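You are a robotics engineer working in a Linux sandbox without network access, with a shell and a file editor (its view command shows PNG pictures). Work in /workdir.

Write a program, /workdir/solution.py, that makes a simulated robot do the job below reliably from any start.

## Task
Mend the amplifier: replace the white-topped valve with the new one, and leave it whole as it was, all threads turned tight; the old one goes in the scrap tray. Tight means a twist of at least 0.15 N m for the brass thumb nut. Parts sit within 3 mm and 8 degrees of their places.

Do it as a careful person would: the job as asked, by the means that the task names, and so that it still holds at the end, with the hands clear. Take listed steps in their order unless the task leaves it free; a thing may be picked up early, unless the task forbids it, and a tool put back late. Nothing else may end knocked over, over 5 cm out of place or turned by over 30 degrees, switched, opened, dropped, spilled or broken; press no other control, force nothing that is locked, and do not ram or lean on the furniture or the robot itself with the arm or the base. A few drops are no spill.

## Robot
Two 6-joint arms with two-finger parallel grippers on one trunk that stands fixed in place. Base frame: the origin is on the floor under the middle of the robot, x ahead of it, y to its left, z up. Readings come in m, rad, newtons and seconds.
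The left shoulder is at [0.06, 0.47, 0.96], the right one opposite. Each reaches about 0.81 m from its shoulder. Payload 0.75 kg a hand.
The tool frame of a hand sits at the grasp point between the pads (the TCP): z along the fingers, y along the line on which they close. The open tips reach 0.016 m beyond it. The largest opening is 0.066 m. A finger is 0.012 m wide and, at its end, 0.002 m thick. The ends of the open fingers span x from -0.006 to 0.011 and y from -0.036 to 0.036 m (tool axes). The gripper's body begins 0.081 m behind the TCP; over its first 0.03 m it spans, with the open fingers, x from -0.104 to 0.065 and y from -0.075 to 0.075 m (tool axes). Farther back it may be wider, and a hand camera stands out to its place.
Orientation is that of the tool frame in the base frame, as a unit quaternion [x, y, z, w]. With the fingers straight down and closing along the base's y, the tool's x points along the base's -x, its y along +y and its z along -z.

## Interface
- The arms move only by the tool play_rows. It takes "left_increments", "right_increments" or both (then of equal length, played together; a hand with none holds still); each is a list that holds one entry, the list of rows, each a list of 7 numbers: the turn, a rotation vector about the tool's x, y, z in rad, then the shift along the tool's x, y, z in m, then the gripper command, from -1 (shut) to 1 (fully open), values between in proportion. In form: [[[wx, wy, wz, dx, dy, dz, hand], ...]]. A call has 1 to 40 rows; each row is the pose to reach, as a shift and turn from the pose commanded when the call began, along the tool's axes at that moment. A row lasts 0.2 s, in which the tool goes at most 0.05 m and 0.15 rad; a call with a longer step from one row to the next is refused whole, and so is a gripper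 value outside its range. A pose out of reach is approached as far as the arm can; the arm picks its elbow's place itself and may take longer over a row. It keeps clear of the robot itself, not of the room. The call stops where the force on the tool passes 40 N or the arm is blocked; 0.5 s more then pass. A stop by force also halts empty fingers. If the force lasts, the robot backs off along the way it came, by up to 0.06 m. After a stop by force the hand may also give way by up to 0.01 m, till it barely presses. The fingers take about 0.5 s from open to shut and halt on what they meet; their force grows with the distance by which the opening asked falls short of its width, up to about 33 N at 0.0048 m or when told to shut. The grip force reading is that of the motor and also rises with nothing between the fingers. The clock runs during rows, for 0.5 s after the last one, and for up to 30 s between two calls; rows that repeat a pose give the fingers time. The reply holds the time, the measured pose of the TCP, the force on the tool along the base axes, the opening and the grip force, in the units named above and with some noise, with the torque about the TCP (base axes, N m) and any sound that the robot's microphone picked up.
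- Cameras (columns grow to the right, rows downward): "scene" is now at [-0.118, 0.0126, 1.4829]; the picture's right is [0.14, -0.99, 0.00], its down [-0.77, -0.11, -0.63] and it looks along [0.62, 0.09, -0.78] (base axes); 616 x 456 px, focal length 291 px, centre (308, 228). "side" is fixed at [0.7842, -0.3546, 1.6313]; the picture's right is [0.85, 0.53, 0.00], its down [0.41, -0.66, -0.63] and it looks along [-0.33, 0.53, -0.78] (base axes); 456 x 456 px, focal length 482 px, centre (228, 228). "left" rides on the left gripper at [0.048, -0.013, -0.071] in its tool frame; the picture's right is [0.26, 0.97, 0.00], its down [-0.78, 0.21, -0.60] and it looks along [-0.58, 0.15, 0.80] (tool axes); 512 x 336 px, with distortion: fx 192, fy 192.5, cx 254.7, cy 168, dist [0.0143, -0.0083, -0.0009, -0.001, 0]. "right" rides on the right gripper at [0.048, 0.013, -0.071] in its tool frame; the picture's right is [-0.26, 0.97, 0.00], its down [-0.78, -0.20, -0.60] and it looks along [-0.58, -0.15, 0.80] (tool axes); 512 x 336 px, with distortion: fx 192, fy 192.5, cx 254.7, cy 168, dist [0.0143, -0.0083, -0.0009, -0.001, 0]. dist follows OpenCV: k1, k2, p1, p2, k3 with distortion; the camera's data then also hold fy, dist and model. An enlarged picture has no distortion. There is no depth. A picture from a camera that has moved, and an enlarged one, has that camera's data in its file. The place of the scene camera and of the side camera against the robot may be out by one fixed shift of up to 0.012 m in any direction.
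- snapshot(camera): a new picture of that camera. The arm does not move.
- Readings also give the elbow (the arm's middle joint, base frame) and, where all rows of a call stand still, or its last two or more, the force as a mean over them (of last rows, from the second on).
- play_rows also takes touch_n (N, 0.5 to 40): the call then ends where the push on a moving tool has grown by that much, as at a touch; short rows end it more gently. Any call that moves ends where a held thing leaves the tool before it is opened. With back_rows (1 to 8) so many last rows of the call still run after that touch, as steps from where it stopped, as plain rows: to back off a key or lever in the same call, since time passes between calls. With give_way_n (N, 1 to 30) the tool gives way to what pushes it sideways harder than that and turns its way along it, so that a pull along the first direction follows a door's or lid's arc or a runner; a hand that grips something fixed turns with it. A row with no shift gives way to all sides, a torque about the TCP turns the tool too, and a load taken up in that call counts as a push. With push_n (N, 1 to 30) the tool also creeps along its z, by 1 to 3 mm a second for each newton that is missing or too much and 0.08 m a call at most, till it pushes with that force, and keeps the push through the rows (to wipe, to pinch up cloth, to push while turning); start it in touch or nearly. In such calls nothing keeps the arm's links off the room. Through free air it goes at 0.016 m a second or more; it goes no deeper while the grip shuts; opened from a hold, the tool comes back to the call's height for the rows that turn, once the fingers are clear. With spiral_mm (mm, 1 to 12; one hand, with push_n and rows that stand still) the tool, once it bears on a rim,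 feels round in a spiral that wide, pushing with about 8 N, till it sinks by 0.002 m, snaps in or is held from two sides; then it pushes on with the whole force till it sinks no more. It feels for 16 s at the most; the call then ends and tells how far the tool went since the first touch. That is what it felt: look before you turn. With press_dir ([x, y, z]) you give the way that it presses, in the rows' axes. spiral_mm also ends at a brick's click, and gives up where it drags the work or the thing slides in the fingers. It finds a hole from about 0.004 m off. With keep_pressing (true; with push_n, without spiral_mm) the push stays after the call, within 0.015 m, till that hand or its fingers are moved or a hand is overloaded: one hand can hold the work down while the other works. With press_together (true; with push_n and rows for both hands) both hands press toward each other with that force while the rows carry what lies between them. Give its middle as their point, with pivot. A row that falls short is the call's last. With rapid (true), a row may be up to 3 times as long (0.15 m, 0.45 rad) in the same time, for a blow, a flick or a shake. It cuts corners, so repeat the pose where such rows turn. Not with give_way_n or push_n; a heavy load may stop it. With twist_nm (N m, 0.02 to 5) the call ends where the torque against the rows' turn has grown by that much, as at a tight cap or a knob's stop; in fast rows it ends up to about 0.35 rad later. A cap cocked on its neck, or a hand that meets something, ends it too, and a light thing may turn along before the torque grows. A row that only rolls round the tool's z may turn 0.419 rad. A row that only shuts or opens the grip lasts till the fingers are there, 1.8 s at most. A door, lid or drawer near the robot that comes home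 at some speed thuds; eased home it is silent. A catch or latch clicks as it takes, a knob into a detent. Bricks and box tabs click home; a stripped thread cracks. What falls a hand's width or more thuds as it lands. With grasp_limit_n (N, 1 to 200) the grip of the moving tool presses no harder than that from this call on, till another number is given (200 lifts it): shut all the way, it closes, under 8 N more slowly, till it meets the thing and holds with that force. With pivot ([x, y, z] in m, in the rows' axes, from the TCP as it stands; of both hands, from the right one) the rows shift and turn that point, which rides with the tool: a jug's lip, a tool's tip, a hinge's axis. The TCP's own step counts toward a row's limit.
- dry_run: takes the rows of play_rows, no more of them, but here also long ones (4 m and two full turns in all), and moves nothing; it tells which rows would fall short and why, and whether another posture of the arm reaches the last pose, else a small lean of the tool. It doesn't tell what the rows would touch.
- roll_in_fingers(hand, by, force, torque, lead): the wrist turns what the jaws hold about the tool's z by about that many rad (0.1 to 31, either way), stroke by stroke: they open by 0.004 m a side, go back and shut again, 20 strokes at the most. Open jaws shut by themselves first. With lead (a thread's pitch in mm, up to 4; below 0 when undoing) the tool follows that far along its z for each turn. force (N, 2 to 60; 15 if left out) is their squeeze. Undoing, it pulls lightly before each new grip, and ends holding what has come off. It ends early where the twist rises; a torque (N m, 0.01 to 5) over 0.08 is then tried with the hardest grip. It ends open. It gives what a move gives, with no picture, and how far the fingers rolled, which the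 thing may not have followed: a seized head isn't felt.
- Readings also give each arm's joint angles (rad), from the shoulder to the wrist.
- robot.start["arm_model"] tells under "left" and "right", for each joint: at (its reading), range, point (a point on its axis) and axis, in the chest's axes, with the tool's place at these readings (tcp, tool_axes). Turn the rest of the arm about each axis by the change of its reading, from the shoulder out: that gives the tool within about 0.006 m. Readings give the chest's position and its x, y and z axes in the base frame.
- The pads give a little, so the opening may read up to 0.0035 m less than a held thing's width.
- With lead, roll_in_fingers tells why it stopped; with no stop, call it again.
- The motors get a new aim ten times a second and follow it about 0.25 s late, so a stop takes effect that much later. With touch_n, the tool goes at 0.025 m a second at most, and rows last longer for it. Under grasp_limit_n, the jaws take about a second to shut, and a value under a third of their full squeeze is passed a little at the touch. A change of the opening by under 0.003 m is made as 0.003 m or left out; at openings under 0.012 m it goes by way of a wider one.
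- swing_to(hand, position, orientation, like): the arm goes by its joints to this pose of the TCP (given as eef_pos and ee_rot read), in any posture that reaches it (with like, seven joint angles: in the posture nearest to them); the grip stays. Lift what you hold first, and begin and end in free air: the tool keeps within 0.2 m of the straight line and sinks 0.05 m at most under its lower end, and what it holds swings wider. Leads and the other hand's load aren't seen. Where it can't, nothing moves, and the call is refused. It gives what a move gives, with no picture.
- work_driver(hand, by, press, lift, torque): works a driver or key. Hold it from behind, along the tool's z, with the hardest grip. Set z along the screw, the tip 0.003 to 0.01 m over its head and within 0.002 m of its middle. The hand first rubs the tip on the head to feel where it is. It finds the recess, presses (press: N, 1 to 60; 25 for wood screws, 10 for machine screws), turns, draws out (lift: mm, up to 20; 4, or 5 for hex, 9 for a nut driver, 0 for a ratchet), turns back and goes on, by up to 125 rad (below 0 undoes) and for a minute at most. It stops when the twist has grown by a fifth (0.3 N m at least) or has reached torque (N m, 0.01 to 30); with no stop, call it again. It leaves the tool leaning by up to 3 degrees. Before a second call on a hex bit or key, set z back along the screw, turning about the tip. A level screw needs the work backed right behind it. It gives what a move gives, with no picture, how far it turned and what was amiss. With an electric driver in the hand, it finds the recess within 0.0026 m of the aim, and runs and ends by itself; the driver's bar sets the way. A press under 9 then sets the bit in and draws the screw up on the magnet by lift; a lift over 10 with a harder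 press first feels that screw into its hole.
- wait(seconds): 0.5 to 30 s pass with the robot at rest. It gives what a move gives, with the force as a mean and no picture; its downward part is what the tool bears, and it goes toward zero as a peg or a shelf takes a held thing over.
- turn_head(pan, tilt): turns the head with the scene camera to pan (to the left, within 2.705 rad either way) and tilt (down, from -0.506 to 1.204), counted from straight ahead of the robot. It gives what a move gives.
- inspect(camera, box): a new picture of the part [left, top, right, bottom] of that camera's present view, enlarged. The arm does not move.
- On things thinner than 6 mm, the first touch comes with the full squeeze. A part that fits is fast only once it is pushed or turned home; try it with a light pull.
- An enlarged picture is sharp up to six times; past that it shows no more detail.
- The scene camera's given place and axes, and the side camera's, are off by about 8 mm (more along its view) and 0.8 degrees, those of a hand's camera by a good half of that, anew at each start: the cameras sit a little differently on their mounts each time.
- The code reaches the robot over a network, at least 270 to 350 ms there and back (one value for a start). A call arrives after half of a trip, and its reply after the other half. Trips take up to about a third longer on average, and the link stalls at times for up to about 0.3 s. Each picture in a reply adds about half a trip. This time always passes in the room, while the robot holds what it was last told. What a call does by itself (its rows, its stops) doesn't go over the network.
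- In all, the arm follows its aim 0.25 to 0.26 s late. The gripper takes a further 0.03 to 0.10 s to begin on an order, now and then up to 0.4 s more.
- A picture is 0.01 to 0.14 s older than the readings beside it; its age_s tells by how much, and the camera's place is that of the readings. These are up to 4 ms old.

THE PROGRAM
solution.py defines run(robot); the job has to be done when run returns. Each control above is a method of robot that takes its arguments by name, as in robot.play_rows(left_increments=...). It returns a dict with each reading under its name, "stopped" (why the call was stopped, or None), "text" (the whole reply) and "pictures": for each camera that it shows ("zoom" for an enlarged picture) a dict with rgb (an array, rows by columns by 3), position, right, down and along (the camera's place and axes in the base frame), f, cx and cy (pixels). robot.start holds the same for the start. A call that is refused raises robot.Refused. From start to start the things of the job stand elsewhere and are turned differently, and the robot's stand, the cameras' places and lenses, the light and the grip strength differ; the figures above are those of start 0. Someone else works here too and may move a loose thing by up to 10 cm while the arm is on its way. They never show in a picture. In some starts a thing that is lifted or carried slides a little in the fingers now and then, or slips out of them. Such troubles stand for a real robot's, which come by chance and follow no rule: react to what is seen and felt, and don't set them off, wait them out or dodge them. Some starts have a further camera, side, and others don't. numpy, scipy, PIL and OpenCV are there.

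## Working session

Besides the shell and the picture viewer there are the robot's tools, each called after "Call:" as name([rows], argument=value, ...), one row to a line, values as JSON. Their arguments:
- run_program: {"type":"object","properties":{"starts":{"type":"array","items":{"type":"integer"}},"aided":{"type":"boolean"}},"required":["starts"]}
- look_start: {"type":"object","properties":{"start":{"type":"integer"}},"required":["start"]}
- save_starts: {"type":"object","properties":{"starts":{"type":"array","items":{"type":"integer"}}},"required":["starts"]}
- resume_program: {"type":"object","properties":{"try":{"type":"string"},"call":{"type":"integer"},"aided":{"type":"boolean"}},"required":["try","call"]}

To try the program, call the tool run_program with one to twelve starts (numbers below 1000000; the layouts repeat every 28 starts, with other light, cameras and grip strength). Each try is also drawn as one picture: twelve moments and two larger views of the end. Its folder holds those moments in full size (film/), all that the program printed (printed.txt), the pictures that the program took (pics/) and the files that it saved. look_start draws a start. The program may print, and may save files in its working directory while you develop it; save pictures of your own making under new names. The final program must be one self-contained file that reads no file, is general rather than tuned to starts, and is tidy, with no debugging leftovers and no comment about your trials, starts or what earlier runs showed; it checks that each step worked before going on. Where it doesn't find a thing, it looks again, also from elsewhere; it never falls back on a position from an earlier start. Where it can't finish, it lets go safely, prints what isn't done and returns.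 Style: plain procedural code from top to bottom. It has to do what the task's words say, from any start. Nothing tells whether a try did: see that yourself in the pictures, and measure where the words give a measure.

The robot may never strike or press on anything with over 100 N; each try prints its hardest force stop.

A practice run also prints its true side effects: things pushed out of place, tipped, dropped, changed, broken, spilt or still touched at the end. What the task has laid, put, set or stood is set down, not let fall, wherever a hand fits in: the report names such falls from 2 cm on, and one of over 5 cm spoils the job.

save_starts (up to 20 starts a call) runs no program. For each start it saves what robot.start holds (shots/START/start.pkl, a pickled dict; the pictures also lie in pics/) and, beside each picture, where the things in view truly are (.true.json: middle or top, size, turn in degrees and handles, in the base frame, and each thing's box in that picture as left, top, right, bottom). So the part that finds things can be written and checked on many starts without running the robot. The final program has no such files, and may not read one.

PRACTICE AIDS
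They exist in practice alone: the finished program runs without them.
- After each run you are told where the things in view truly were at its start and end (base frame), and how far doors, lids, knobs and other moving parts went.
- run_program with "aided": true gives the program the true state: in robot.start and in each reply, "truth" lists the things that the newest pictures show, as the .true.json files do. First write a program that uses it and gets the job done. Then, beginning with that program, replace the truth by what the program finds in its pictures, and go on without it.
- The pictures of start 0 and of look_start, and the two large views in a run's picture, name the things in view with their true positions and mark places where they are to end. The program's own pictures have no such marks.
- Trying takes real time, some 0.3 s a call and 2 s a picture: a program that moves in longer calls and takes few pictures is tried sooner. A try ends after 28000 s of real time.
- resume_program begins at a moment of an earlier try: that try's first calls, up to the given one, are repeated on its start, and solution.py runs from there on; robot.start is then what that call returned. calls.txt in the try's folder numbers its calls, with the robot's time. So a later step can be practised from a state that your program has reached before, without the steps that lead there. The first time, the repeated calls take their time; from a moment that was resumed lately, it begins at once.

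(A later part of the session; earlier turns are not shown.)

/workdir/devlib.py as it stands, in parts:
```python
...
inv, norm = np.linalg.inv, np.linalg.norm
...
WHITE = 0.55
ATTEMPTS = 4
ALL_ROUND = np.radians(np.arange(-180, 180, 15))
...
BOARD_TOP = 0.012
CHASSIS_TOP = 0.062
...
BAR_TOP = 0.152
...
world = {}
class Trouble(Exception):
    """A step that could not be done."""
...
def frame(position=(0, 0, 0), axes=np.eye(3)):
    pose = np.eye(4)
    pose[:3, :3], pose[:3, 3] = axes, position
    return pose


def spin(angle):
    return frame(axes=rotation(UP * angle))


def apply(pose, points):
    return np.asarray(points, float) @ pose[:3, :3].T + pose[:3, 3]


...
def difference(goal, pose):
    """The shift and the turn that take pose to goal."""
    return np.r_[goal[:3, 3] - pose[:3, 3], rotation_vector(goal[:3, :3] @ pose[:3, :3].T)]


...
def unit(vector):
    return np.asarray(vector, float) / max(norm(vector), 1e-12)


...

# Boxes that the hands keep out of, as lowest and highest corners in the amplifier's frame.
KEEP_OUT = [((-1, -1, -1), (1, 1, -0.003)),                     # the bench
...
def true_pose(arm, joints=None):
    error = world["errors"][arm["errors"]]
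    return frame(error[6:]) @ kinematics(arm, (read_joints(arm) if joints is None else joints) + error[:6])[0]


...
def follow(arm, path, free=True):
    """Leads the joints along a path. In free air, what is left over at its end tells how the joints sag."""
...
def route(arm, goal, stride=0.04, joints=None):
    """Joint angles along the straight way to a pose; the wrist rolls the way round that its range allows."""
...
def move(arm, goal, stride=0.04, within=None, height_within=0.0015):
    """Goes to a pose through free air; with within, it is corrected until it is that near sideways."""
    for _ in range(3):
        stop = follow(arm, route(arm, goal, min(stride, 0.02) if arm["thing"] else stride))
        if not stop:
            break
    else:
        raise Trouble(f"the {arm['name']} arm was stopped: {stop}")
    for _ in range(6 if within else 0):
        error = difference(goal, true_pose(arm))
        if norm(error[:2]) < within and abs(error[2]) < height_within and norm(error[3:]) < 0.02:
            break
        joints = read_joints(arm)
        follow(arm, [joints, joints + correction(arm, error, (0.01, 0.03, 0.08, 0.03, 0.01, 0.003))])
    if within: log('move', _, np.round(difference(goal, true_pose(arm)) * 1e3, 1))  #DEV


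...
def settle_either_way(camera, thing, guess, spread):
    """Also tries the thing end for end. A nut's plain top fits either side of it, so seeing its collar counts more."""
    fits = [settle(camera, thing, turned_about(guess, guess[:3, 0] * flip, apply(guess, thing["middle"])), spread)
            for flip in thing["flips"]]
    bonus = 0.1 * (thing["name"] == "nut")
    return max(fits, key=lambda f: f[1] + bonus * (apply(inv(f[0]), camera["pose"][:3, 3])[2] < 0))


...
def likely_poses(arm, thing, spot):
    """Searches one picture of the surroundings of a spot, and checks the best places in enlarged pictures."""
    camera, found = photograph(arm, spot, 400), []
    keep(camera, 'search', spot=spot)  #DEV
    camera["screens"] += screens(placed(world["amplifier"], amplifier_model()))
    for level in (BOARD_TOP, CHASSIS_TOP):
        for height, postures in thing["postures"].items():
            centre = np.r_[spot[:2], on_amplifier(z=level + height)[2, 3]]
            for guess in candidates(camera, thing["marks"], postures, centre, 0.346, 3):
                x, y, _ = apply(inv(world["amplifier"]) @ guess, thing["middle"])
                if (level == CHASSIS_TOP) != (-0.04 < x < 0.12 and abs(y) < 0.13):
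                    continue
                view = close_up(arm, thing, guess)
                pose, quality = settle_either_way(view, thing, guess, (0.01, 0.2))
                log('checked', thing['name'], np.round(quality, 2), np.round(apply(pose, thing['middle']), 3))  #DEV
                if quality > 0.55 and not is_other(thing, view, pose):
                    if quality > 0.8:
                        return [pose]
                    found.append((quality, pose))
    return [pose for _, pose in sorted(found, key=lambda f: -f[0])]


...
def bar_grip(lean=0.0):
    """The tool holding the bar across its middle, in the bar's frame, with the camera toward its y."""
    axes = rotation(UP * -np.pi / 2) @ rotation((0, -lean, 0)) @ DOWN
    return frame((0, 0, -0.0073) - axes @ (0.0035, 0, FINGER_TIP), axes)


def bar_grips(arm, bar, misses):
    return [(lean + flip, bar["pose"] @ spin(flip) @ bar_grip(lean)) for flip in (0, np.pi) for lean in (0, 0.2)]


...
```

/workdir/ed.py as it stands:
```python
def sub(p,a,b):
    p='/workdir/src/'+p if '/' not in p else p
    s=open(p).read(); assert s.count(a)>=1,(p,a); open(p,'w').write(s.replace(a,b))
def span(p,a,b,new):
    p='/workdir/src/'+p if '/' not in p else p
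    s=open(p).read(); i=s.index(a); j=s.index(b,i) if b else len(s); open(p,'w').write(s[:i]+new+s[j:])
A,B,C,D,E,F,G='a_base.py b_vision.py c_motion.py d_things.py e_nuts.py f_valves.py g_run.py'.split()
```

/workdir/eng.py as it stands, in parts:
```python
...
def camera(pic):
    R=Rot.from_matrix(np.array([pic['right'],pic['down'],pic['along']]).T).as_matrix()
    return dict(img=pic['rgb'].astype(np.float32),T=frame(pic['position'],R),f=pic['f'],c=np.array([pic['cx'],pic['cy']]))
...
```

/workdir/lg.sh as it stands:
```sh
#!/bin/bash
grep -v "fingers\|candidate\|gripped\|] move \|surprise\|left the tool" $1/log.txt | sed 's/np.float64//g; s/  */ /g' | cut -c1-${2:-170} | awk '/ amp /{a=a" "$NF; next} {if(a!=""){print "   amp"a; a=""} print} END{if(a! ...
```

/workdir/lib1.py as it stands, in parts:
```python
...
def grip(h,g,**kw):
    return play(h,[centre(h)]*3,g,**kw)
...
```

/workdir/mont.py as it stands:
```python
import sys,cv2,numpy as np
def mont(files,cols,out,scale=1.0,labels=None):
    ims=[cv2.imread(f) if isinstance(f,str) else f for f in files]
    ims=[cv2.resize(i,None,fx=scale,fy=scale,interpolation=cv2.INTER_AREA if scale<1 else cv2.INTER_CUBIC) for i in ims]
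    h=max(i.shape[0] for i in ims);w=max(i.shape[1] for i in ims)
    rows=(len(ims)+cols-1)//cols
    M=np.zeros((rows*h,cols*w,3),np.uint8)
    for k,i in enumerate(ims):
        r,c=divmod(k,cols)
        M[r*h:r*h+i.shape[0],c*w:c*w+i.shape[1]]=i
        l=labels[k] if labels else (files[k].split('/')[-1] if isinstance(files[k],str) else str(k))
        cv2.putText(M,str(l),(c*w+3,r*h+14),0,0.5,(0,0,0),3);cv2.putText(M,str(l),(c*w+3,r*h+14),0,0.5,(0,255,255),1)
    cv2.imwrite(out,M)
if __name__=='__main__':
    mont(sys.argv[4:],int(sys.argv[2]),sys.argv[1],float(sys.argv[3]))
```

View /workdir/v/m.png

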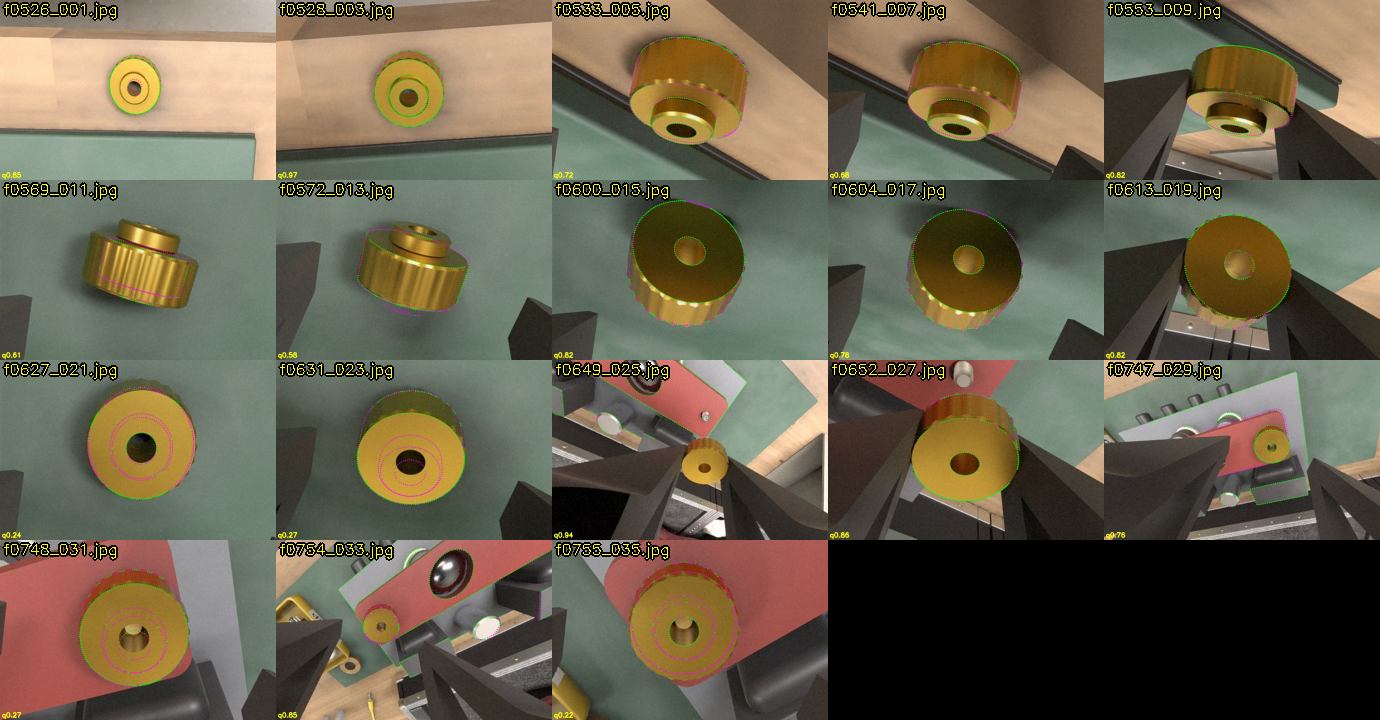

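```bash
cd /workdir; grep -n "^\[6[2-4]" runs/040_start7/log.txt | grep -v "amp\|surprise" | cut -c1-220; grep -h "] move" runs/037*/log.txt runs/040*/log.txt | awk '{print $4}' | sort | uniq -c
```

```text
41:[620 t1104]    lags -1.7(0.8,-1.2) -0.1(0.6,-0.3) 2.2(-1.2,0.2) [-7.1, 2.0, 12.8]
42:[622 t1107] chose 0.03 lean 0.0 crowding 0.0002
43:[627 t1119] sight nut 0.95 [-1.4  1.1 -3.1 -0.  -9.4  0.6]
44:[630 t1124] move 2 [ 0.2  0.2  0.3 -6.7  2.6 -3.3]
45:[631 t1124] sight nut 0.93 [ 0.4 -0.2  0.   0.1 -0.1  0.2]
46:[638 t1134] move 5 [ -1.1  -1.6  -0.1 -12.2   2.8  -7.8]
47:[643 t1140]    lags (no touch) -0.7(-0.8,-3.0) -0.6(0.9,-1.9) -1.1(-1.3,-0.4) -1.2(-0.0,-0.6) -0.7(0.3,-0.7)
48:[644 t1142] took nut 0.0223
49:[646 t1144] hold nut 0.92 [-0.3  3.7 -0.3 -0.4  0.3 -0.8] at [3.2 0.2 4.6] [-0.155 -0.001 -0.988]
50:[646 t1144] lean on nut [9. 0.]
    127 0
     66 1
     22 2
     16 3
      7 4
      9 5
```

```bash
cd /workdir; cat > /tmp/p.py <<'EOF'
from ed import *
sub(D,'''    bonus = 0.1 * (thing["name"] == "nut")
    return max(fits, key=lambda f: f[1] + bonus * (apply(inv(f[0]), camera["pose"][:3, 3])[2] < 0))
''','''    bonus = 0.05 * (thing["name"] == "nut")
    return max(fits, key=lambda f: f[1] - bonus * unit(apply(inv(f[0]), camera["pose"][:3, 3]))[2])
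''')
sub(C,'''    for _ in range(3):
        stop = follow(arm, route(arm, goal, min(stride, 0.02) if arm["thing"] else stride))
        if not stop:
            break
    else:
        raise Trouble(f"the {arm['name']} arm was stopped: {stop}")
''','''    for tries_left in (2, 1, 0):
        start = true_pose(arm)
        stop = follow(arm, route(arm, goal, min(stride, 0.02) if arm["thing"] else stride))
        if not stop:
            break
        if not tries_left or (tries_left == 1 and norm(difference(true_pose(arm), start)) < 0.01):
            raise Trouble(f"the {arm['name']} arm was stopped: {stop}")
''')
sub(D,'''    for level in (BOARD_TOP, CHASSIS_TOP):
''','''    for level, low, high in LEVELS:
''')
sub(D,'''                x, y, _ = apply(inv(world["amplifier"]) @ guess, thing["middle"])
                if (level == CHASSIS_TOP) != (-0.04 < x < 0.12 and abs(y) < 0.13):
                    continue
''','''                place = apply(inv(world["amplifier"]) @ guess, thing["middle"])[:2]
                if (place < low).any() or (place > high).any():
                    continue
''')
sub(A,'''# Boxes that''','''# Heights on which a loose thing may lie, each with the corners of its extent, in the amplifier's frame.
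LEVELS = [(BOARD_TOP, (-1, -1), (1, 1)), (CHASSIS_TOP, (-0.04, -0.13), (0.12, 0.13)), (BAR_TOP, (-0.04, -0.11), (0.11, 0.11))]

# Boxes that''')
sub(E,'''    return [(lean + flip, bar["pose"] @ spin(flip) @ bar_grip(lean)) for flip in (0, np.pi) for lean in (0, 0.2)]
''','''    grips = [(abs(lean) + flip, bar["pose"] @ spin(flip) @ bar_grip(lean))
             for flip in (0, np.pi) for lean in (0, 0.2, -0.2, 0.4, -0.4)]
    return [(cost + 3 * grip[2, 2], grip) for cost, grip in grips]
''')
sub(A,'ATTEMPTS = 4','ATTEMPTS = 5')
EOF
python3 /tmp/p.py; python3 build.py dev
```

```text
(no output)
```

Call:
run_program(starts=[50,44,54,32,46,39])

```text
start 50: the program ran to its end; ended at 1148 s after 502 calls; force stops 0; side effects: va bar on the floor; picture: runs/041_start50/film.png
truly, at the start (base frame, m): retainer bar middle [0.33, 0.14, 0.928], turned -90.0 degrees; valve middle [0.33, 0.172, 0.882], turned -90.0 degrees; valve middle [0.415, -0.075, 0.841], turned -90.0 degrees; brass thumb nut middle [0.33, 0.225, 0.939], turned -90.0 degrees; brass thumb nut middle [0.33, 0.055, 0.939], turned -90.0 degrees; white-topped valve middle [0.33, 0.108, 0.882], turned -90.0 degrees; scrap top [0.352, -0.151, 0.794], turned 5.0 degrees; scrap tray middle [0.352, -0.153, 0.804], turned 5.0 degrees; amplifier chassis middle [0.364, 0.14, 0.865], turned -90.0 degrees; cavity cover middle [0.653, 0.19, 0.932], turned -90.0 degrees; service work board middle [0.36, 0.13, 0.793], turned -90.0 degrees; truss rod wrench middle [0.551, 0.479, 0.8], turned -8.0 degrees; dusting cloth middle [0.599, 0.492, 0.842], its own corners [[0.557, 0.488, 0.81], [0.604, 0.442, 0.838], [0.66, 0.51, 0.845], [0.602, 0.472, 0.843]], 66% lying open; polishing rag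 middle [0.631, 0.47, 0.843], its own corners [[0.559, 0.469, 0.843], [0.636, 0.438, 0.817], [0.691, 0.477, 0.822], [0.631, 0.475, 0.845]], 80% lying open; fret eraser box middle [0.625, 0.488, 0.817], turned -90.0 degrees; amplifier leaflet middle [0.35, 0.661, 0.913], turned -86.0 degrees
truly, at the end (base frame, m): retainer bar middle [0.047, 0.36, 0.004], turned 45.0 degrees; valve middle [0.33, 0.172, 0.882], turned -90.0 degrees; valve middle [0.33, 0.108, 0.882], turned -74.0 degrees; brass thumb nut middle [0.267, 0.353, 0.799], turned 67.0 degrees; brass thumb nut middle [0.269, 0.308, 0.799], turned 142.0 degrees; white-topped valve middle [0.356, -0.174, 0.804], turned -106.0 degrees; scrap top [0.353, -0.152, 0.793], turned 4.0 degrees; amplifier chassis middle [0.364, 0.14, 0.865], turned -90.0 degrees; job sheet middle [0.35, -0.365, 0.781], its own corners [[0.265, -0.332, 0.78], [0.291, -0.434, 0.781], [0.434, -0.398, 0.78], [0.409, -0.296, 0.78]], 100% lying open; scrap tray middle [0.353, -0.155, 0.804], turned 4.0 degrees; service work board middle [0.36, 0.13, 0.793], turned -90.0 degrees; lithium cell middle [0.55, -0.29, 0.819], turned 30.0 degrees; mixing cup middle [0.52, -0.4, 0.808], turned -90.0 degrees; lithium cell middle [0.55, -0.23, 0.819], turned -10.0 degrees; cavity cover middle [0.653, 0.19, 0.932], turned -90.0 degrees; truss rod wrench middle [0.551, 0.479, 0.8], turned -8.0 degrees
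truly, parts that move: guitar blend knob turns from 0 (shut) to 300 (open) degrees: 300 at the start, 300 to 300 on the way, 300 at the end; guitar tone knob turns from 0 (shut) to 300 (open) degrees: 300 at the start, 300 to 300 on the way, 300 at the end; case carrying handle turns from 0 (shut) to 90 (open) degrees: 0 at the start, 0 to 0 on the way, 0 at the end; guitar volume knob turns from 0 (shut) to 300 (open) degrees: 300 at the start, 300 to 300 on the way, 300 at the end
put on the right nut: the amplifier was not found
put on the right nut: the amplifier was not where it had been
put on the right nut: the amplifier was not where it had been
put on the right nut: the amplifier was not where it had been
put on the right nut: the amplifier was not found
Not done: put on the right nut, put on the left nut, check the whole

start 44: the program ran to its end; ended at 1613 s after 815 calls; force stops 0; side effects: none; picture: runs/041_start44/film.png
truly, at the start (base frame, m): retainer bar middle [0.48, 0.19, 0.928], turned -90.0 degrees; valve middle [0.48, 0.222, 0.882], turned -90.0 degrees; valve middle [0.59, -0.055, 0.807], turned 109.0 degrees; brass thumb nut middle [0.48, 0.275, 0.939], turned -90.0 degrees; brass thumb nut middle [0.48, 0.105, 0.939], turned -90.0 degrees; white-topped valve middle [0.48, 0.158, 0.882], turned -90.0 degrees; scrap top [0.45, -0.02, 0.796], turned -90.0 degrees; amplifier chassis middle [0.514, 0.19, 0.865], turned -90.0 degrees; scrap tray middle [0.45, -0.02, 0.807], turned -90.0 degrees; service work board middle [0.51, 0.18, 0.793], turned -90.0 degrees
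truly, at the end (base frame, m): retainer bar middle [0.48, 0.191, 0.928], turned -90.0 degrees; valve middle [0.48, 0.222, 0.882], turned -90.0 degrees; valve middle [0.48, 0.158, 0.882], turned 150.0 degrees; brass thumb nut middle [0.48, 0.275, 0.939], turned 33.0 degrees; brass thumb nut middle [0.48, 0.105, 0.939], turned -24.0 degrees; white-topped valve middle [0.449, -0.019, 0.812], turned 0.0 degrees; scrap top [0.448, -0.021, 0.796], turned -90.0 degrees; amplifier chassis middle [0.514, 0.19, 0.865], turned -90.0 degrees; job sheet middle [0.5, -0.315, 0.781], its own corners [[0.416, -0.282, 0.78], [0.441, -0.384, 0.781], [0.584, -0.348, 0.78], [0.559, -0.246, 0.78]], 100% lying open; service work board middle [0.51, 0.18, 0.793], turned -90.0 degrees
truly, parts that move: case carrying handle turns from 0 (shut) to 90 (open) degrees: 0 at the start, 0 to 0 on the way, 0 at the end; guitar blend knob turns from 0 (shut) to 300 (open) degrees: 300 at the start, 300 to 300 on the way, 300 at the end; guitar tone knob turns from 0 (shut) to 300 (open) degrees: 300 at the start, 300 to 300 on the way, 300 at the end
put on the bar: the bar slipped out of the fingers
The amplifier is mended.

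start 54: the program ran to its end; ended at 1115 s after 599 calls; force stops 0; side effects: none; picture: runs/041_start54/film.png
truly, at the start (base frame, m): retainer bar middle [0.38, 0.14, 0.928], turned -90.0 degrees; valve middle [0.38, 0.172, 0.882], turned -90.0 degrees; valve middle [0.569, -0.07, 0.795], turned 171.0 degrees; brass thumb nut middle [0.38, 0.225, 0.939], turned -90.0 degrees; brass thumb nut middle [0.38, 0.055, 0.939], turned -90.0 degrees; white-topped valve middle [0.38, 0.108, 0.882], turned -90.0 degrees; scrap top [0.35, -0.07, 0.796], turned -90.0 degrees; scrap tray middle [0.35, -0.07, 0.807], turned -90.0 degrees; amplifier chassis middle [0.414, 0.14, 0.865], turned -90.0 degrees; service work board middle [0.41, 0.13, 0.793], turned -90.0 degrees; lithium cell middle [0.6, -0.23, 0.819], turned -10.0 degrees; job sheet middle [0.4, -0.365, 0.781], its own corners [[0.316, -0.332, 0.78], [0.341, -0.434, 0.781], [0.484, -0.398, 0.78], [0.459, -0.296, 0.78]], 100% lying open
truly, at the end (base frame, m): retainer bar middle [0.38, 0.139, 0.928], turned -90.0 degrees; valve middle [0.38, 0.172, 0.882], turned -90.0 degrees; valve middle [0.38, 0.108, 0.882], turned 12.0 degrees; brass thumb nut middle [0.38, 0.225, 0.939], turned 160.0 degrees; brass thumb nut middle [0.38, 0.055, 0.939], turned -35.0 degrees; white-topped valve middle [0.345, -0.067, 0.811], turned 1.0 degrees; scrap top [0.351, -0.07, 0.796], turned -90.0 degrees; amplifier chassis middle [0.414, 0.14, 0.865], turned -90.0 degrees; job sheet middle [0.4, -0.365, 0.781], its own corners [[0.316, -0.332, 0.78], [0.341, -0.434, 0.781], [0.484, -0.398, 0.78], [0.459, -0.296, 0.78]], 100% lying open; service work board middle [0.41, 0.13, 0.793], turned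 -90.0 degrees; scrap tray middle [0.351, -0.07, 0.807], turned -90.0 degrees; lithium cell middle [0.6, -0.29, 0.819], turned 30.0 degrees; mixing cup middle [0.57, -0.4, 0.808], turned -90.0 degrees; lithium cell middle [0.6, -0.23, 0.819], turned -10.0 degrees
truly, parts that move: test button slides from 0 (shut) to 2 (open) mm: -0 at the start, -0 to -0 on the way, -0 at the end; guitar blend knob turns from 0 (shut) to 300 (open) degrees: 300 at the start, 300 to 300 on the way, 300 at the end; guitar tone knob turns from 0 (shut) to 300 (open) degrees: 300 at the start, 300 to 300 on the way, 300 at the end; case carrying handle turns from 0 (shut) to 90 (open) degrees: 0 at the start, 0 to 0 on the way, 0 at the end
The amplifier is mended.

start 32: the program ran to its end; ended at 1528 s after 798 calls; force stops 0; side effects: none; picture: runs/041_start32/film.png
truly, at the start (base frame, m): retainer bar middle [0.33, 0.04, 0.928], turned -90.0 degrees; valve middle [0.33, 0.072, 0.882], turned -90.0 degrees; valve middle [0.494, -0.208, 0.802], turned 54.0 degrees; brass thumb nut middle [0.33, 0.125, 0.939], turned -90.0 degrees; brass thumb nut middle [0.33, -0.045, 0.939], turned -90.0 degrees; white-topped valve middle [0.33, 0.008, 0.882], turned -90.0 degrees; scrap top [0.336, -0.217, 0.796], turned -83.0 degrees; amplifier chassis middle [0.364, 0.04, 0.865], turned -90.0 degrees; scrap tray middle [0.336, -0.217, 0.807], turned -83.0 degrees; service work board middle [0.36, 0.03, 0.793], turned -90.0 degrees; lithium cell middle [0.55, -0.33, 0.819], turned -10.0 degrees; yellow guitar plug middle [0.559, -0.225, 0.787], turned -122.0 degrees; cavity cover middle [0.653, 0.09, 0.932], turned -90.0 degrees; lithium cell middle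 [0.55, -0.39, 0.819], turned 30.0 degrees; job sheet middle [0.35, -0.465, 0.781], its own corners [[0.266, -0.432, 0.78], [0.291, -0.534, 0.781], [0.434, -0.498, 0.78], [0.409, -0.396, 0.78]], 100% lying open
truly, at the end (base frame, m): retainer bar middle [0.33, 0.039, 0.928], turned -90.0 degrees; valve middle [0.329, 0.071, 0.882], turned -90.0 degrees; valve middle [0.329, 0.007, 0.882], turned -122.0 degrees; brass thumb nut middle [0.329, 0.124, 0.939], turned 7.0 degrees; brass thumb nut middle [0.329, -0.046, 0.939], turned -114.0 degrees; white-topped valve middle [0.333, -0.214, 0.812], turned 8.0 degrees; scrap top [0.336, -0.217, 0.796], turned -82.0 degrees; scrap tray middle [0.336, -0.217, 0.807], turned -82.0 degrees; amplifier leaflet middle [0.323, 0.563, 0.913], turned -90.0 degrees; job sheet middle [0.35, -0.465, 0.781], its own corners [[0.266, -0.432, 0.78], [0.291, -0.534, 0.781], [0.434, -0.498, 0.78], [0.409, -0.396, 0.78]], 100% lying open; lithium cell middle [0.55, -0.33, 0.819], turned -10.0 degrees; lithium cell middle [0.55, -0.39, 0.819], turned 30.0 degrees; amplifier chassis middle [0.363, 0.039, 0.865], turned -90.0 degrees; truss rod wrench middle [0.551, 0.379, 0.8], turned -8.0 degrees; dusting cloth middle [0.599, 0.392, 0.842], its own corners [[0.557, 0.388, 0.81], [0.603, 0.342, 0.838], [0.66, 0.41, 0.845], [0.602, 0.372, 0.843]], 66% lying open; mixing cup middle [0.52, -0.5, 0.808], turned -90.0 degrees
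truly, parts that move: guitar blend knob turns from 0 (shut) to 300 (open) degrees: 300 at the start, 300 to 300 on the way, 300 at the end; guitar tone knob turns from 0 (shut) to 300 (open) degrees: 300 at the start, 300 to 300 on the way, 300 at the end; test button slides from 0 (shut) to 2 (open) mm: -0 at the start, -0 to -0 on the way, -0 at the end; case carrying handle turns from 0 (shut) to 90 (open) degrees: 0 at the start, 0 to 0 on the way, 0 at the end
The amplifier is mended.

start 46: the program ran to its end; ended at 664 s after 320 calls; force stops 16, the hardest at 60 N; side effects: none; picture: runs/041_start46/film.png
truly, at the start (base frame, m): retainer bar middle [0.38, 0.04, 0.928], turned -90.0 degrees; valve middle [0.38, 0.072, 0.882], turned -90.0 degrees; valve middle [0.545, -0.206, 0.801], turned -61.0 degrees; brass thumb nut middle [0.38, 0.125, 0.939], turned -90.0 degrees; brass thumb nut middle [0.38, -0.045, 0.939], turned -90.0 degrees; white-topped valve middle [0.38, 0.008, 0.882], turned -90.0 degrees; scrap top [0.361, -0.185, 0.796], turned -54.0 degrees; scrap tray middle [0.361, -0.185, 0.807], turned -54.0 degrees; amplifier chassis middle [0.414, 0.04, 0.865], turned -90.0 degrees; service work board middle [0.41, 0.03, 0.793], turned -90.0 degrees; lithium cell middle [0.6, -0.33, 0.819], turned -10.0 degrees; job sheet middle [0.4, -0.465, 0.781], its own corners [[0.316, -0.432, 0.78], [0.341, -0.534, 0.781], [0.484, -0.498, 0.78], [0.459, -0.396, 0.78]], 100% lying open; yellow guitar plug middle [0.609, -0.225, 0.787], turned 62.0 degrees
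truly, at the end (base frame, m): retainer bar middle [0.396, 0.103, 0.88], turned -57.0 degrees; valve middle [0.381, 0.071, 0.882], turned -90.0 degrees; valve middle [0.546, -0.206, 0.801], turned -60.0 degrees; brass thumb nut middle [0.394, 0.216, 0.799], turned 67.0 degrees; brass thumb nut middle [0.319, 0.21, 0.799], turned -67.0 degrees; white-topped valve middle [0.381, 0.007, 0.882], turned -90.0 degrees; scrap top [0.361, -0.186, 0.796], turned -54.0 degrees; scrap tray middle [0.361, -0.186, 0.807], turned -54.0 degrees; job sheet middle [0.4, -0.465, 0.781], its own corners [[0.316, -0.432, 0.78], [0.341, -0.534, 0.781], [0.484, -0.498, 0.78], [0.459, -0.396, 0.78]], 100% lying open; amplifier leaflet middle [0.388, 0.587, 0.913], turned -83.0 degrees; amplifier chassis middle [0.415, 0.039, 0.865], turned -90.0 degrees; lithium cell middle [0.6, -0.33, 0.819], turned -10.0 degrees; lithium cell middle [0.6, -0.39, 0.819], turned 30.0 degrees; truss rod wrench middle [0.601, 0.379, 0.8], turned -8.0 degrees; service work board middle [0.41, 0.029, 0.793], turned -90.0 degrees; dusting cloth middle [0.649, 0.392, 0.842], its own corners [[0.607, 0.388, 0.81], [0.653, 0.342, 0.838], [0.71, 0.41, 0.845], [0.652, 0.372, 0.843]], 66% lying open
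take off the bar: the bar slipped out of the fingers
take off the bar: the left arm was stopped: stopped in row 4 (left hand): the force on the tool passed its limit at 46 N (the readings are from after the stop); the commanded pose is now the measured one
take off the bar: the left arm was stopped: stopped in row 4 (left hand): the force on the tool passed its limit at 50 N (the readings are from after the stop); the commanded pose is now the measured one
take off the bar: the left arm was stopped: stopped in row 3 (left hand): the force on the tool passed its limit at 48 N (the readings are from after the stop); the commanded pose is now the measured one
take off the bar: the left arm was stopped: stopped in row 4 (left hand): the force on the tool passed its limit at 40 N (the readings are from after the stop); the commanded pose is now the measured one
Not done: take off the bar, scrap the old valve, fit the new valve, put on the bar, put on the right nut, put on the left nut, check the whole

start 39: the program ran to its end; ended at 702 s after 302 calls; force stops 6, the hardest at 52 N; side effects: none; picture: runs/041_start39/film.png
truly, at the start (base frame, m): retainer bar middle [0.33, 0.14, 0.928], turned -90.0 degrees; valve middle [0.33, 0.172, 0.882], turned -90.0 degrees; valve middle [0.251, 0.115, 0.806], turned -22.0 degrees; brass thumb nut middle [0.33, 0.225, 0.939], turned -90.0 degrees; brass thumb nut middle [0.33, 0.055, 0.939], turned -90.0 degrees; white-topped valve middle [0.33, 0.108, 0.882], turned -90.0 degrees; scrap top [0.347, -0.138, 0.796], turned 130.0 degrees; amplifier chassis middle [0.364, 0.14, 0.865], turned -90.0 degrees; scrap tray middle [0.347, -0.138, 0.807], turned 130.0 degrees; service work board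 middle [0.36, 0.13, 0.793], turned -90.0 degrees; cavity cover middle [0.653, 0.19, 0.932], turned -90.0 degrees; yellow guitar plug middle [0.559, -0.125, 0.787], turned 62.0 degrees; lithium cell middle [0.55, -0.23, 0.819], turned -10.0 degrees; dusting cloth middle [0.599, 0.492, 0.842], its own corners [[0.557, 0.488, 0.81], [0.604, 0.442, 0.838], [0.66, 0.51, 0.845], [0.602, 0.472, 0.843]], 66% lying open; polishing rag middle [0.631, 0.47, 0.843], its own corners [[0.559, 0.469, 0.843], [0.636, 0.438, 0.817], [0.691, 0.477, 0.822], [0.631, 0.475, 0.845]], 80% lying open
truly, at the end (base frame, m): retainer bar middle [0.395, 0.336, 0.804], turned 0.0 degrees; valve middle [0.327, 0.175, 0.882], turned -93.0 degrees; valve middle [0.253, 0.113, 0.806], turned -26.0 degrees; brass thumb nut middle [0.327, 0.341, 0.799], turned 149.0 degrees; brass thumb nut middle [0.271, 0.31, 0.799], turned -68.0 degrees; white-topped valve middle [0.35, -0.134, 0.812], turned 40.0 degrees; scrap top [0.348, -0.138, 0.796], turned 130.0 degrees; job sheet middle [0.35, -0.365, 0.781], its own corners [[0.265, -0.332, 0.78], [0.291, -0.434, 0.781], [0.434, -0.398, 0.78], [0.409, -0.296, 0.78]], 100% lying open; amplifier chassis middle [0.359, 0.141, 0.865], turned -93.0 degrees; scrap tray middle [0.348, -0.138, 0.807], turned 130.0 degrees; lithium cell middle [0.55, -0.29, 0.819], turned 30.0 degrees; service work board middle [0.36, 0.13, 0.793], turned -90.0 degrees; mixing cup middle [0.52, -0.4, 0.808], turned -90.0 degrees; lithium cell middle [0.55, -0.23, 0.819], turned -10.0 degrees; cavity cover middle [0.653, 0.19, 0.932], turned -90.0 degrees; amplifier leaflet middle [0.356, 0.663, 0.913], turned -85.0 degrees
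truly, parts that move: guitar blend knob turns from 0 (shut) to 300 (open) degrees: 300 at the start, 300 to 300 on the way, 300 at the end; guitar tone knob turns from 0 (shut) to 300 (open) degrees: 300 at the start, 300 to 300 on the way, 300 at the end; test button slides from 0 (shut) to 2 (open) mm: -0 at the start, -0 to -0 on the way, -0 at the end; case carrying handle turns from 0 (shut) to 90 (open) degrees: 0 at the start, 0 to 0 on the way, 0 at the end
fit the new valve: a pose is out of the right arm's reach
fit the new valve: the right arm was stopped: stopped in row 6 (right hand): the force on the tool passed its limit at 47 N (the readings are from after the stop); the commanded pose is now the measured one
fit the new valve: a pose is out of the right arm's reach
fit the new valve: a pose is out of the right arm's reach
fit the new valve: the right arm was stopped: stopped in row 5 (right hand): the force on the tool passed its limit at 45 N (the readings are from after the stop); the commanded pose is now the measured one
Not done: fit the new valve, put on the bar, put on the right nut, put on the left nut, check the whole
```

```bash
cd /workdir; F='s/([-0-9.]*,[-0-9.]*)//g'; ./lg.sh runs/041_start50 190 | grep -v "CHECKPOINT\|^   amp" | sed "$F" | awk '/STEP put on the bar/{f=1} f' | head -24; echo; ./lg.sh runs/041_start46 190 | grep -v "CHECKPOINT\|^   amp" | sed "$F" | awk '/STEP take off the bar/{f=1} f' | head -30; echo;  ./lg.sh runs/041_start44 190 | grep -v "CHECKPOINT\|^   amp" | sed "$F" | awk '/STEP put on the bar/{f=1} /STEP put on the right/{f=0} f' | head -24; grep -h "hold bar" runs/041_start*/log.txt | cut -c1-110 | head -0
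```

```text
[344 t739] STEP put on the bar
[344 t739] chose -2.1 lean 12.0 crowding 0.0032
[349 t747] sight bar 1.0 [0.2 0.4 0.1 0.4 0.1 0. ]
[352 t751] sight bar 1.0 [-0.2 0. 0.1 -0.1 -0. -0. ]
[358 t759] lags (no touch) -0.3 -0.6 0.9 1.2 1.0
[359 t761] took bar 0.0366
[361 t763] hold bar 0.97 [ 0.4 -0.1 0.2 0.3 -0.1 -0.1] at [ 2.8 -0.1 9.8] [-0.194 0.007 -0.981]
[367 t773] hold bar 0.89 [ 0. 0. 0.1 0.1 0.1 -0. ] at [ 2.9 -0.1 9.9] [-0.196 0.008 -0.981]
[381 t792] lags 0.7 -0.9 -1.3 -0.5 -0.1 -0.3 -1.1 -0.3 -0.3 -0.5 0.4 2.9(-0.2,0.4
[382 t792] hold bar 0.94 [-0. 0. -0.1 0.3 0.4 -0.1] at [ 2.8 -0.1 9.8] [-0.204 0.014 -0.979]
[382 t792] bar [ 0.3 -0.3 -0.3 0. 0.1 0. ]
[384 t796] STEP put on the right nut
[384 t796] chose 0.29 lean 14.0 crowding 0.0008
[389 t805] sight nut 0.08 [ 8.7 28.2 -1.8 177.6 -0.6 11.3]
[390 t808] chose 0.0 lean 0.0 crowding 0.0
[394 t812] checked nut 0.97 [0.268 0.351 0.798]
[395 t812] checked nut 0.96 [0.325 0.294 0.798]
[395 t812] chose 0.0 lean 0.0 crowding 0.0
[398 t820] sight nut 0.96 [-1.5 0.1 0.4 0. 0.1 0.4]
[398 t820] chose 5.1 lean 0.0 crowding 0.0176
[403 t830] sight nut 0.9 [-1.6 1.2 0.5 0.4 0.3 -5.2]
[411 t840] sight nut 0.9 [-0.2 -0.1 0.2 0.1 0.1 -0.6]
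[418 t850] lags (no touch) -1.6 -0.9 -0.9 -1.5 -1.5 -1.6
[419 t852] took nut 0.0232

[248 t546] STEP take off the bar
[260 t565] took bar 0.0367
[262 t568] hold bar 0.9 [-0.4 -0.6 -0.3 -0.2 -0. -0.1] at [ 2.4 -0.2 7.9] [ 0.006 -0.012 -1. ]
[266 t576] STEP take off the bar
[267 t578] chose 0.0 lean 0.0 crowding 0.0
[270 t579] checked bar 0.55 [0.285 0.026 0.796]
[271 t579] checked bar 0.53 [0.285 0.058 0.802]
[272 t579] checked bar 0.6 [0.29 0.061 0.829]
[273 t579] checked bar 0.86 [0.401 0.104 0.883]
[273 t579] chose 0.0 lean 1.0 crowding 0.0
[275 t592] sight bar 0.87 [-0.3 0.2 1.1 0.1 0.3 -0.1]
[275 t592] chose 7.78 lean 57.0 crowding 0.0461
[279 t599] sight bar 0.86 [-0.7 -1.7 -0.7 0.3 -0.7 -0.3]
[280 t601] SAID left stopped in row 4 (left hand): the force on the tool passed its limit at 57 N (the readings are from after the stop); the commanded pose is now the measured one :: stops 
[281 t603] SAID left stopped in row 4 (left hand): the force on the tool passed its limit at 58 N (the readings are from after the stop); the commanded pose is now the measured one :: stops 
[282 t604] SAID left stopped in row 4 (left hand): the force on the tool passed its limit at 46 N (the readings are from after the stop); the commanded pose is now the measured one :: stops 
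[282 t604] TROUBLE take_off_bar the left arm was stopped: stopped in row 4 (left hand): the force on the tool passed its limit at 46 N (the readings are from after the stop); the commanded p
[283 t606] SAID left None :: stops so far: 3, the hardest at 58 N
[284 t608] STEP take off the bar
[284 t608] chose 7.95 lean 62.0 crowding 0.0447
[287 t612] SAID left None :: the left forearm leant on something, up to 17 N | stops so far: 3, the hardest at 58 N
[289 t614] sight bar 0.88 [ 0.3 -0.7 0.2 0.1 -0.3 0.1]
[290 t616] SAID left stopped in row 4 (left hand): the force on the tool passed its limit at 48 N (the readings are from after the stop); the commanded pose is now the measured one :: stops 
[291 t618] SAID left stopped in row 4 (left hand): the force on the tool passed its limit at 50 N (the readings are from after the stop); the commanded pose is now the measured one :: stops 
[291 t618] TROUBLE take_off_bar the left arm was stopped: stopped in row 4 (left hand): the force on the tool passed its limit at 50 N (the readings are from after the stop); the commanded p
[292 t619] SAID left None :: stops so far: 5, the hardest at 58 N
[293 t621] SAID left None :: the left forearm leant on something, up to 7 N | stops so far: 5, the hardest at 58 N
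[293 t621] STEP take off the bar
[293 t621] chose 7.87 lean 62.0 crowding 0.0444
[298 t628] sight bar 0.86 [-0.1 -0.4 -0.3 0.1 -0.2 0. ]

[406 t875] STEP put on the bar
[406 t875] chose -2.12 lean 12.0 crowding 0.0031
[411 t883] sight bar 0.99 [-0.8 1.1 -0. 0.3 0.1 0. ]
[414 t886] sight bar 0.99 [-0.1 -0.3 0.1 -0.1 -0. -0. ]
[422 t897] lags (no touch) 1.4 -0.4 0.6 0.4 1.3 1.7
[423 t899] took bar 0.0368
[426 t905] STEP put on the bar
[427 t906] chose 0.0 lean 0.0 crowding 0.0
[431 t910] checked bar 0.99 [0.546 0.388 0.8 ]
[431 t910] chose 0.5 lean 0.0 crowding 0.0
[434 t916] sight bar 1.0 [-0.5 -0.3 -1.9 2.9 -0.8 -0.1]
[434 t916] chose -0.81 lean 12.0 crowding 0.0096
[439 t924] sight bar 0.99 [-1.1 -0.8 1.1 -2.6 0.5 -0.1]
[442 t927] sight bar 1.0 [-0.4 0. -0.1 -0.2 0. 0. ]
[450 t937] lags (no touch) -0.4 -0.3 -0.0 -0.3 0.7
[451 t939] took bar 0.0368
[453 t941] hold bar 0.95 [ 0.1 -0.3 -0.7 0.4 0. 0.1] at [ 1. -0.2 9.1] [-0.195 0.007 -0.981]
[459 t950] hold bar 0.89 [ 0.1 0.1 0.2 -0. 0.1 0. ] at [ 1.1 -0.1 9.4] [-0.197 0.007 -0.98 ]
[475 t972] lags -0.6 -0.4 1.2 2.8 0.5 -0.1 1.2 0.9 1.1 0.8 1.3 2.7(-0.4,-
[476 t972] hold bar 0.93 [-0.1 -0. 0. 0.2 0.5 -0.1] at [ 1. -0.1 9.4] [-0.206 0.01 -0.978]
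[476 t972] bar [ 0.5 -0. -0.5 0.2 0.2 -0. ]
```

```bash
cd /workdir; F='s/([-0-9.]*,[-0-9.]*)//g'; ./lg.sh runs/041_start50 190 | grep -v "CHECKPOINT\|^   amp" | sed "$F" | awk '/STEP put on the right/{f=1} f' | sed -n 14,34p; ls runs/041_start50/f04[2-4]*.jpg | head -20 | tr '\n' ' '; python3 - <<'EOF'
import glob,cv2
from mont import mont
fs=sorted(glob.glob('runs/041_start50/f04[0-3]*.jpg'))
fs=[f for f in fs if not f.endswith('x')][:16]
mont(fs,4,'v/m.png',0.42)
EOF
```

```text
[421 t854] hold nut 0.91 [ 1. -0.8 0.1 0.2 0.2 -1. ] at [4.6 0.2 4.3] [-0.009 0.006 -1. ]
[421 t854] lean on nut [1. 0.]
[422 t858] SAID left None :: heard: thud
[437 t914] TROUBLE put_on_nut the amplifier was not found
[437 t914] STEP put on the right nut
[437 t914] lean on nut [1. 0.]
[450 t961] TROUBLE put_on_nut the amplifier was not where it had been
[450 t961] STEP put on the right nut
[450 t961] lean on nut [1. 0.]
[463 t1010] TROUBLE put_on_nut the amplifier was not where it had been
[463 t1010] STEP put on the right nut
[463 t1010] lean on nut [1. 0.]
[476 t1062] TROUBLE put_on_nut the amplifier was not where it had been
[476 t1062] STEP put on the right nut
[476 t1062] lean on nut [1. 0.]
[491 t1121] TROUBLE put_on_nut the amplifier was not found
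[491 t1121] chose -0.02 lean 1.0 crowding 0.0
[499 t1142] lags -0.5 -0.6 0.2 2.0 3.1 [-3.2, 0.8, 17.2]
runs/041_start50/f0421_088.jpg runs/041_start50/f0424_089.jpg runs/041_start50/f0425_090.jpg runs/041_start50/f0427_091.jpg runs/041_start50/f0427_092.jpg runs/041_start50/f0427_093.jpg runs/041_start50/f0427_094.jpg runs/041_start50/f0429_095.jpg runs/041_start50/f0429_096.jpg runs/041_start50/f0429_097.jpg runs/041_start50/f0429_098.jpg runs/041_start50/f0431_099.jpg runs/041_start50/f0431_100.jpg runs/041_start50/f0431_101.jpg runs/041_start50/f0431_102.jpg runs/041_start50/f0433_103.jpg runs/041_start50/f0433_104.jpg runs/041_start50/f0433_105.jpg runs/041_start50/f0433_106.jpg runs/041_start50/f0435_107.jpg 
```

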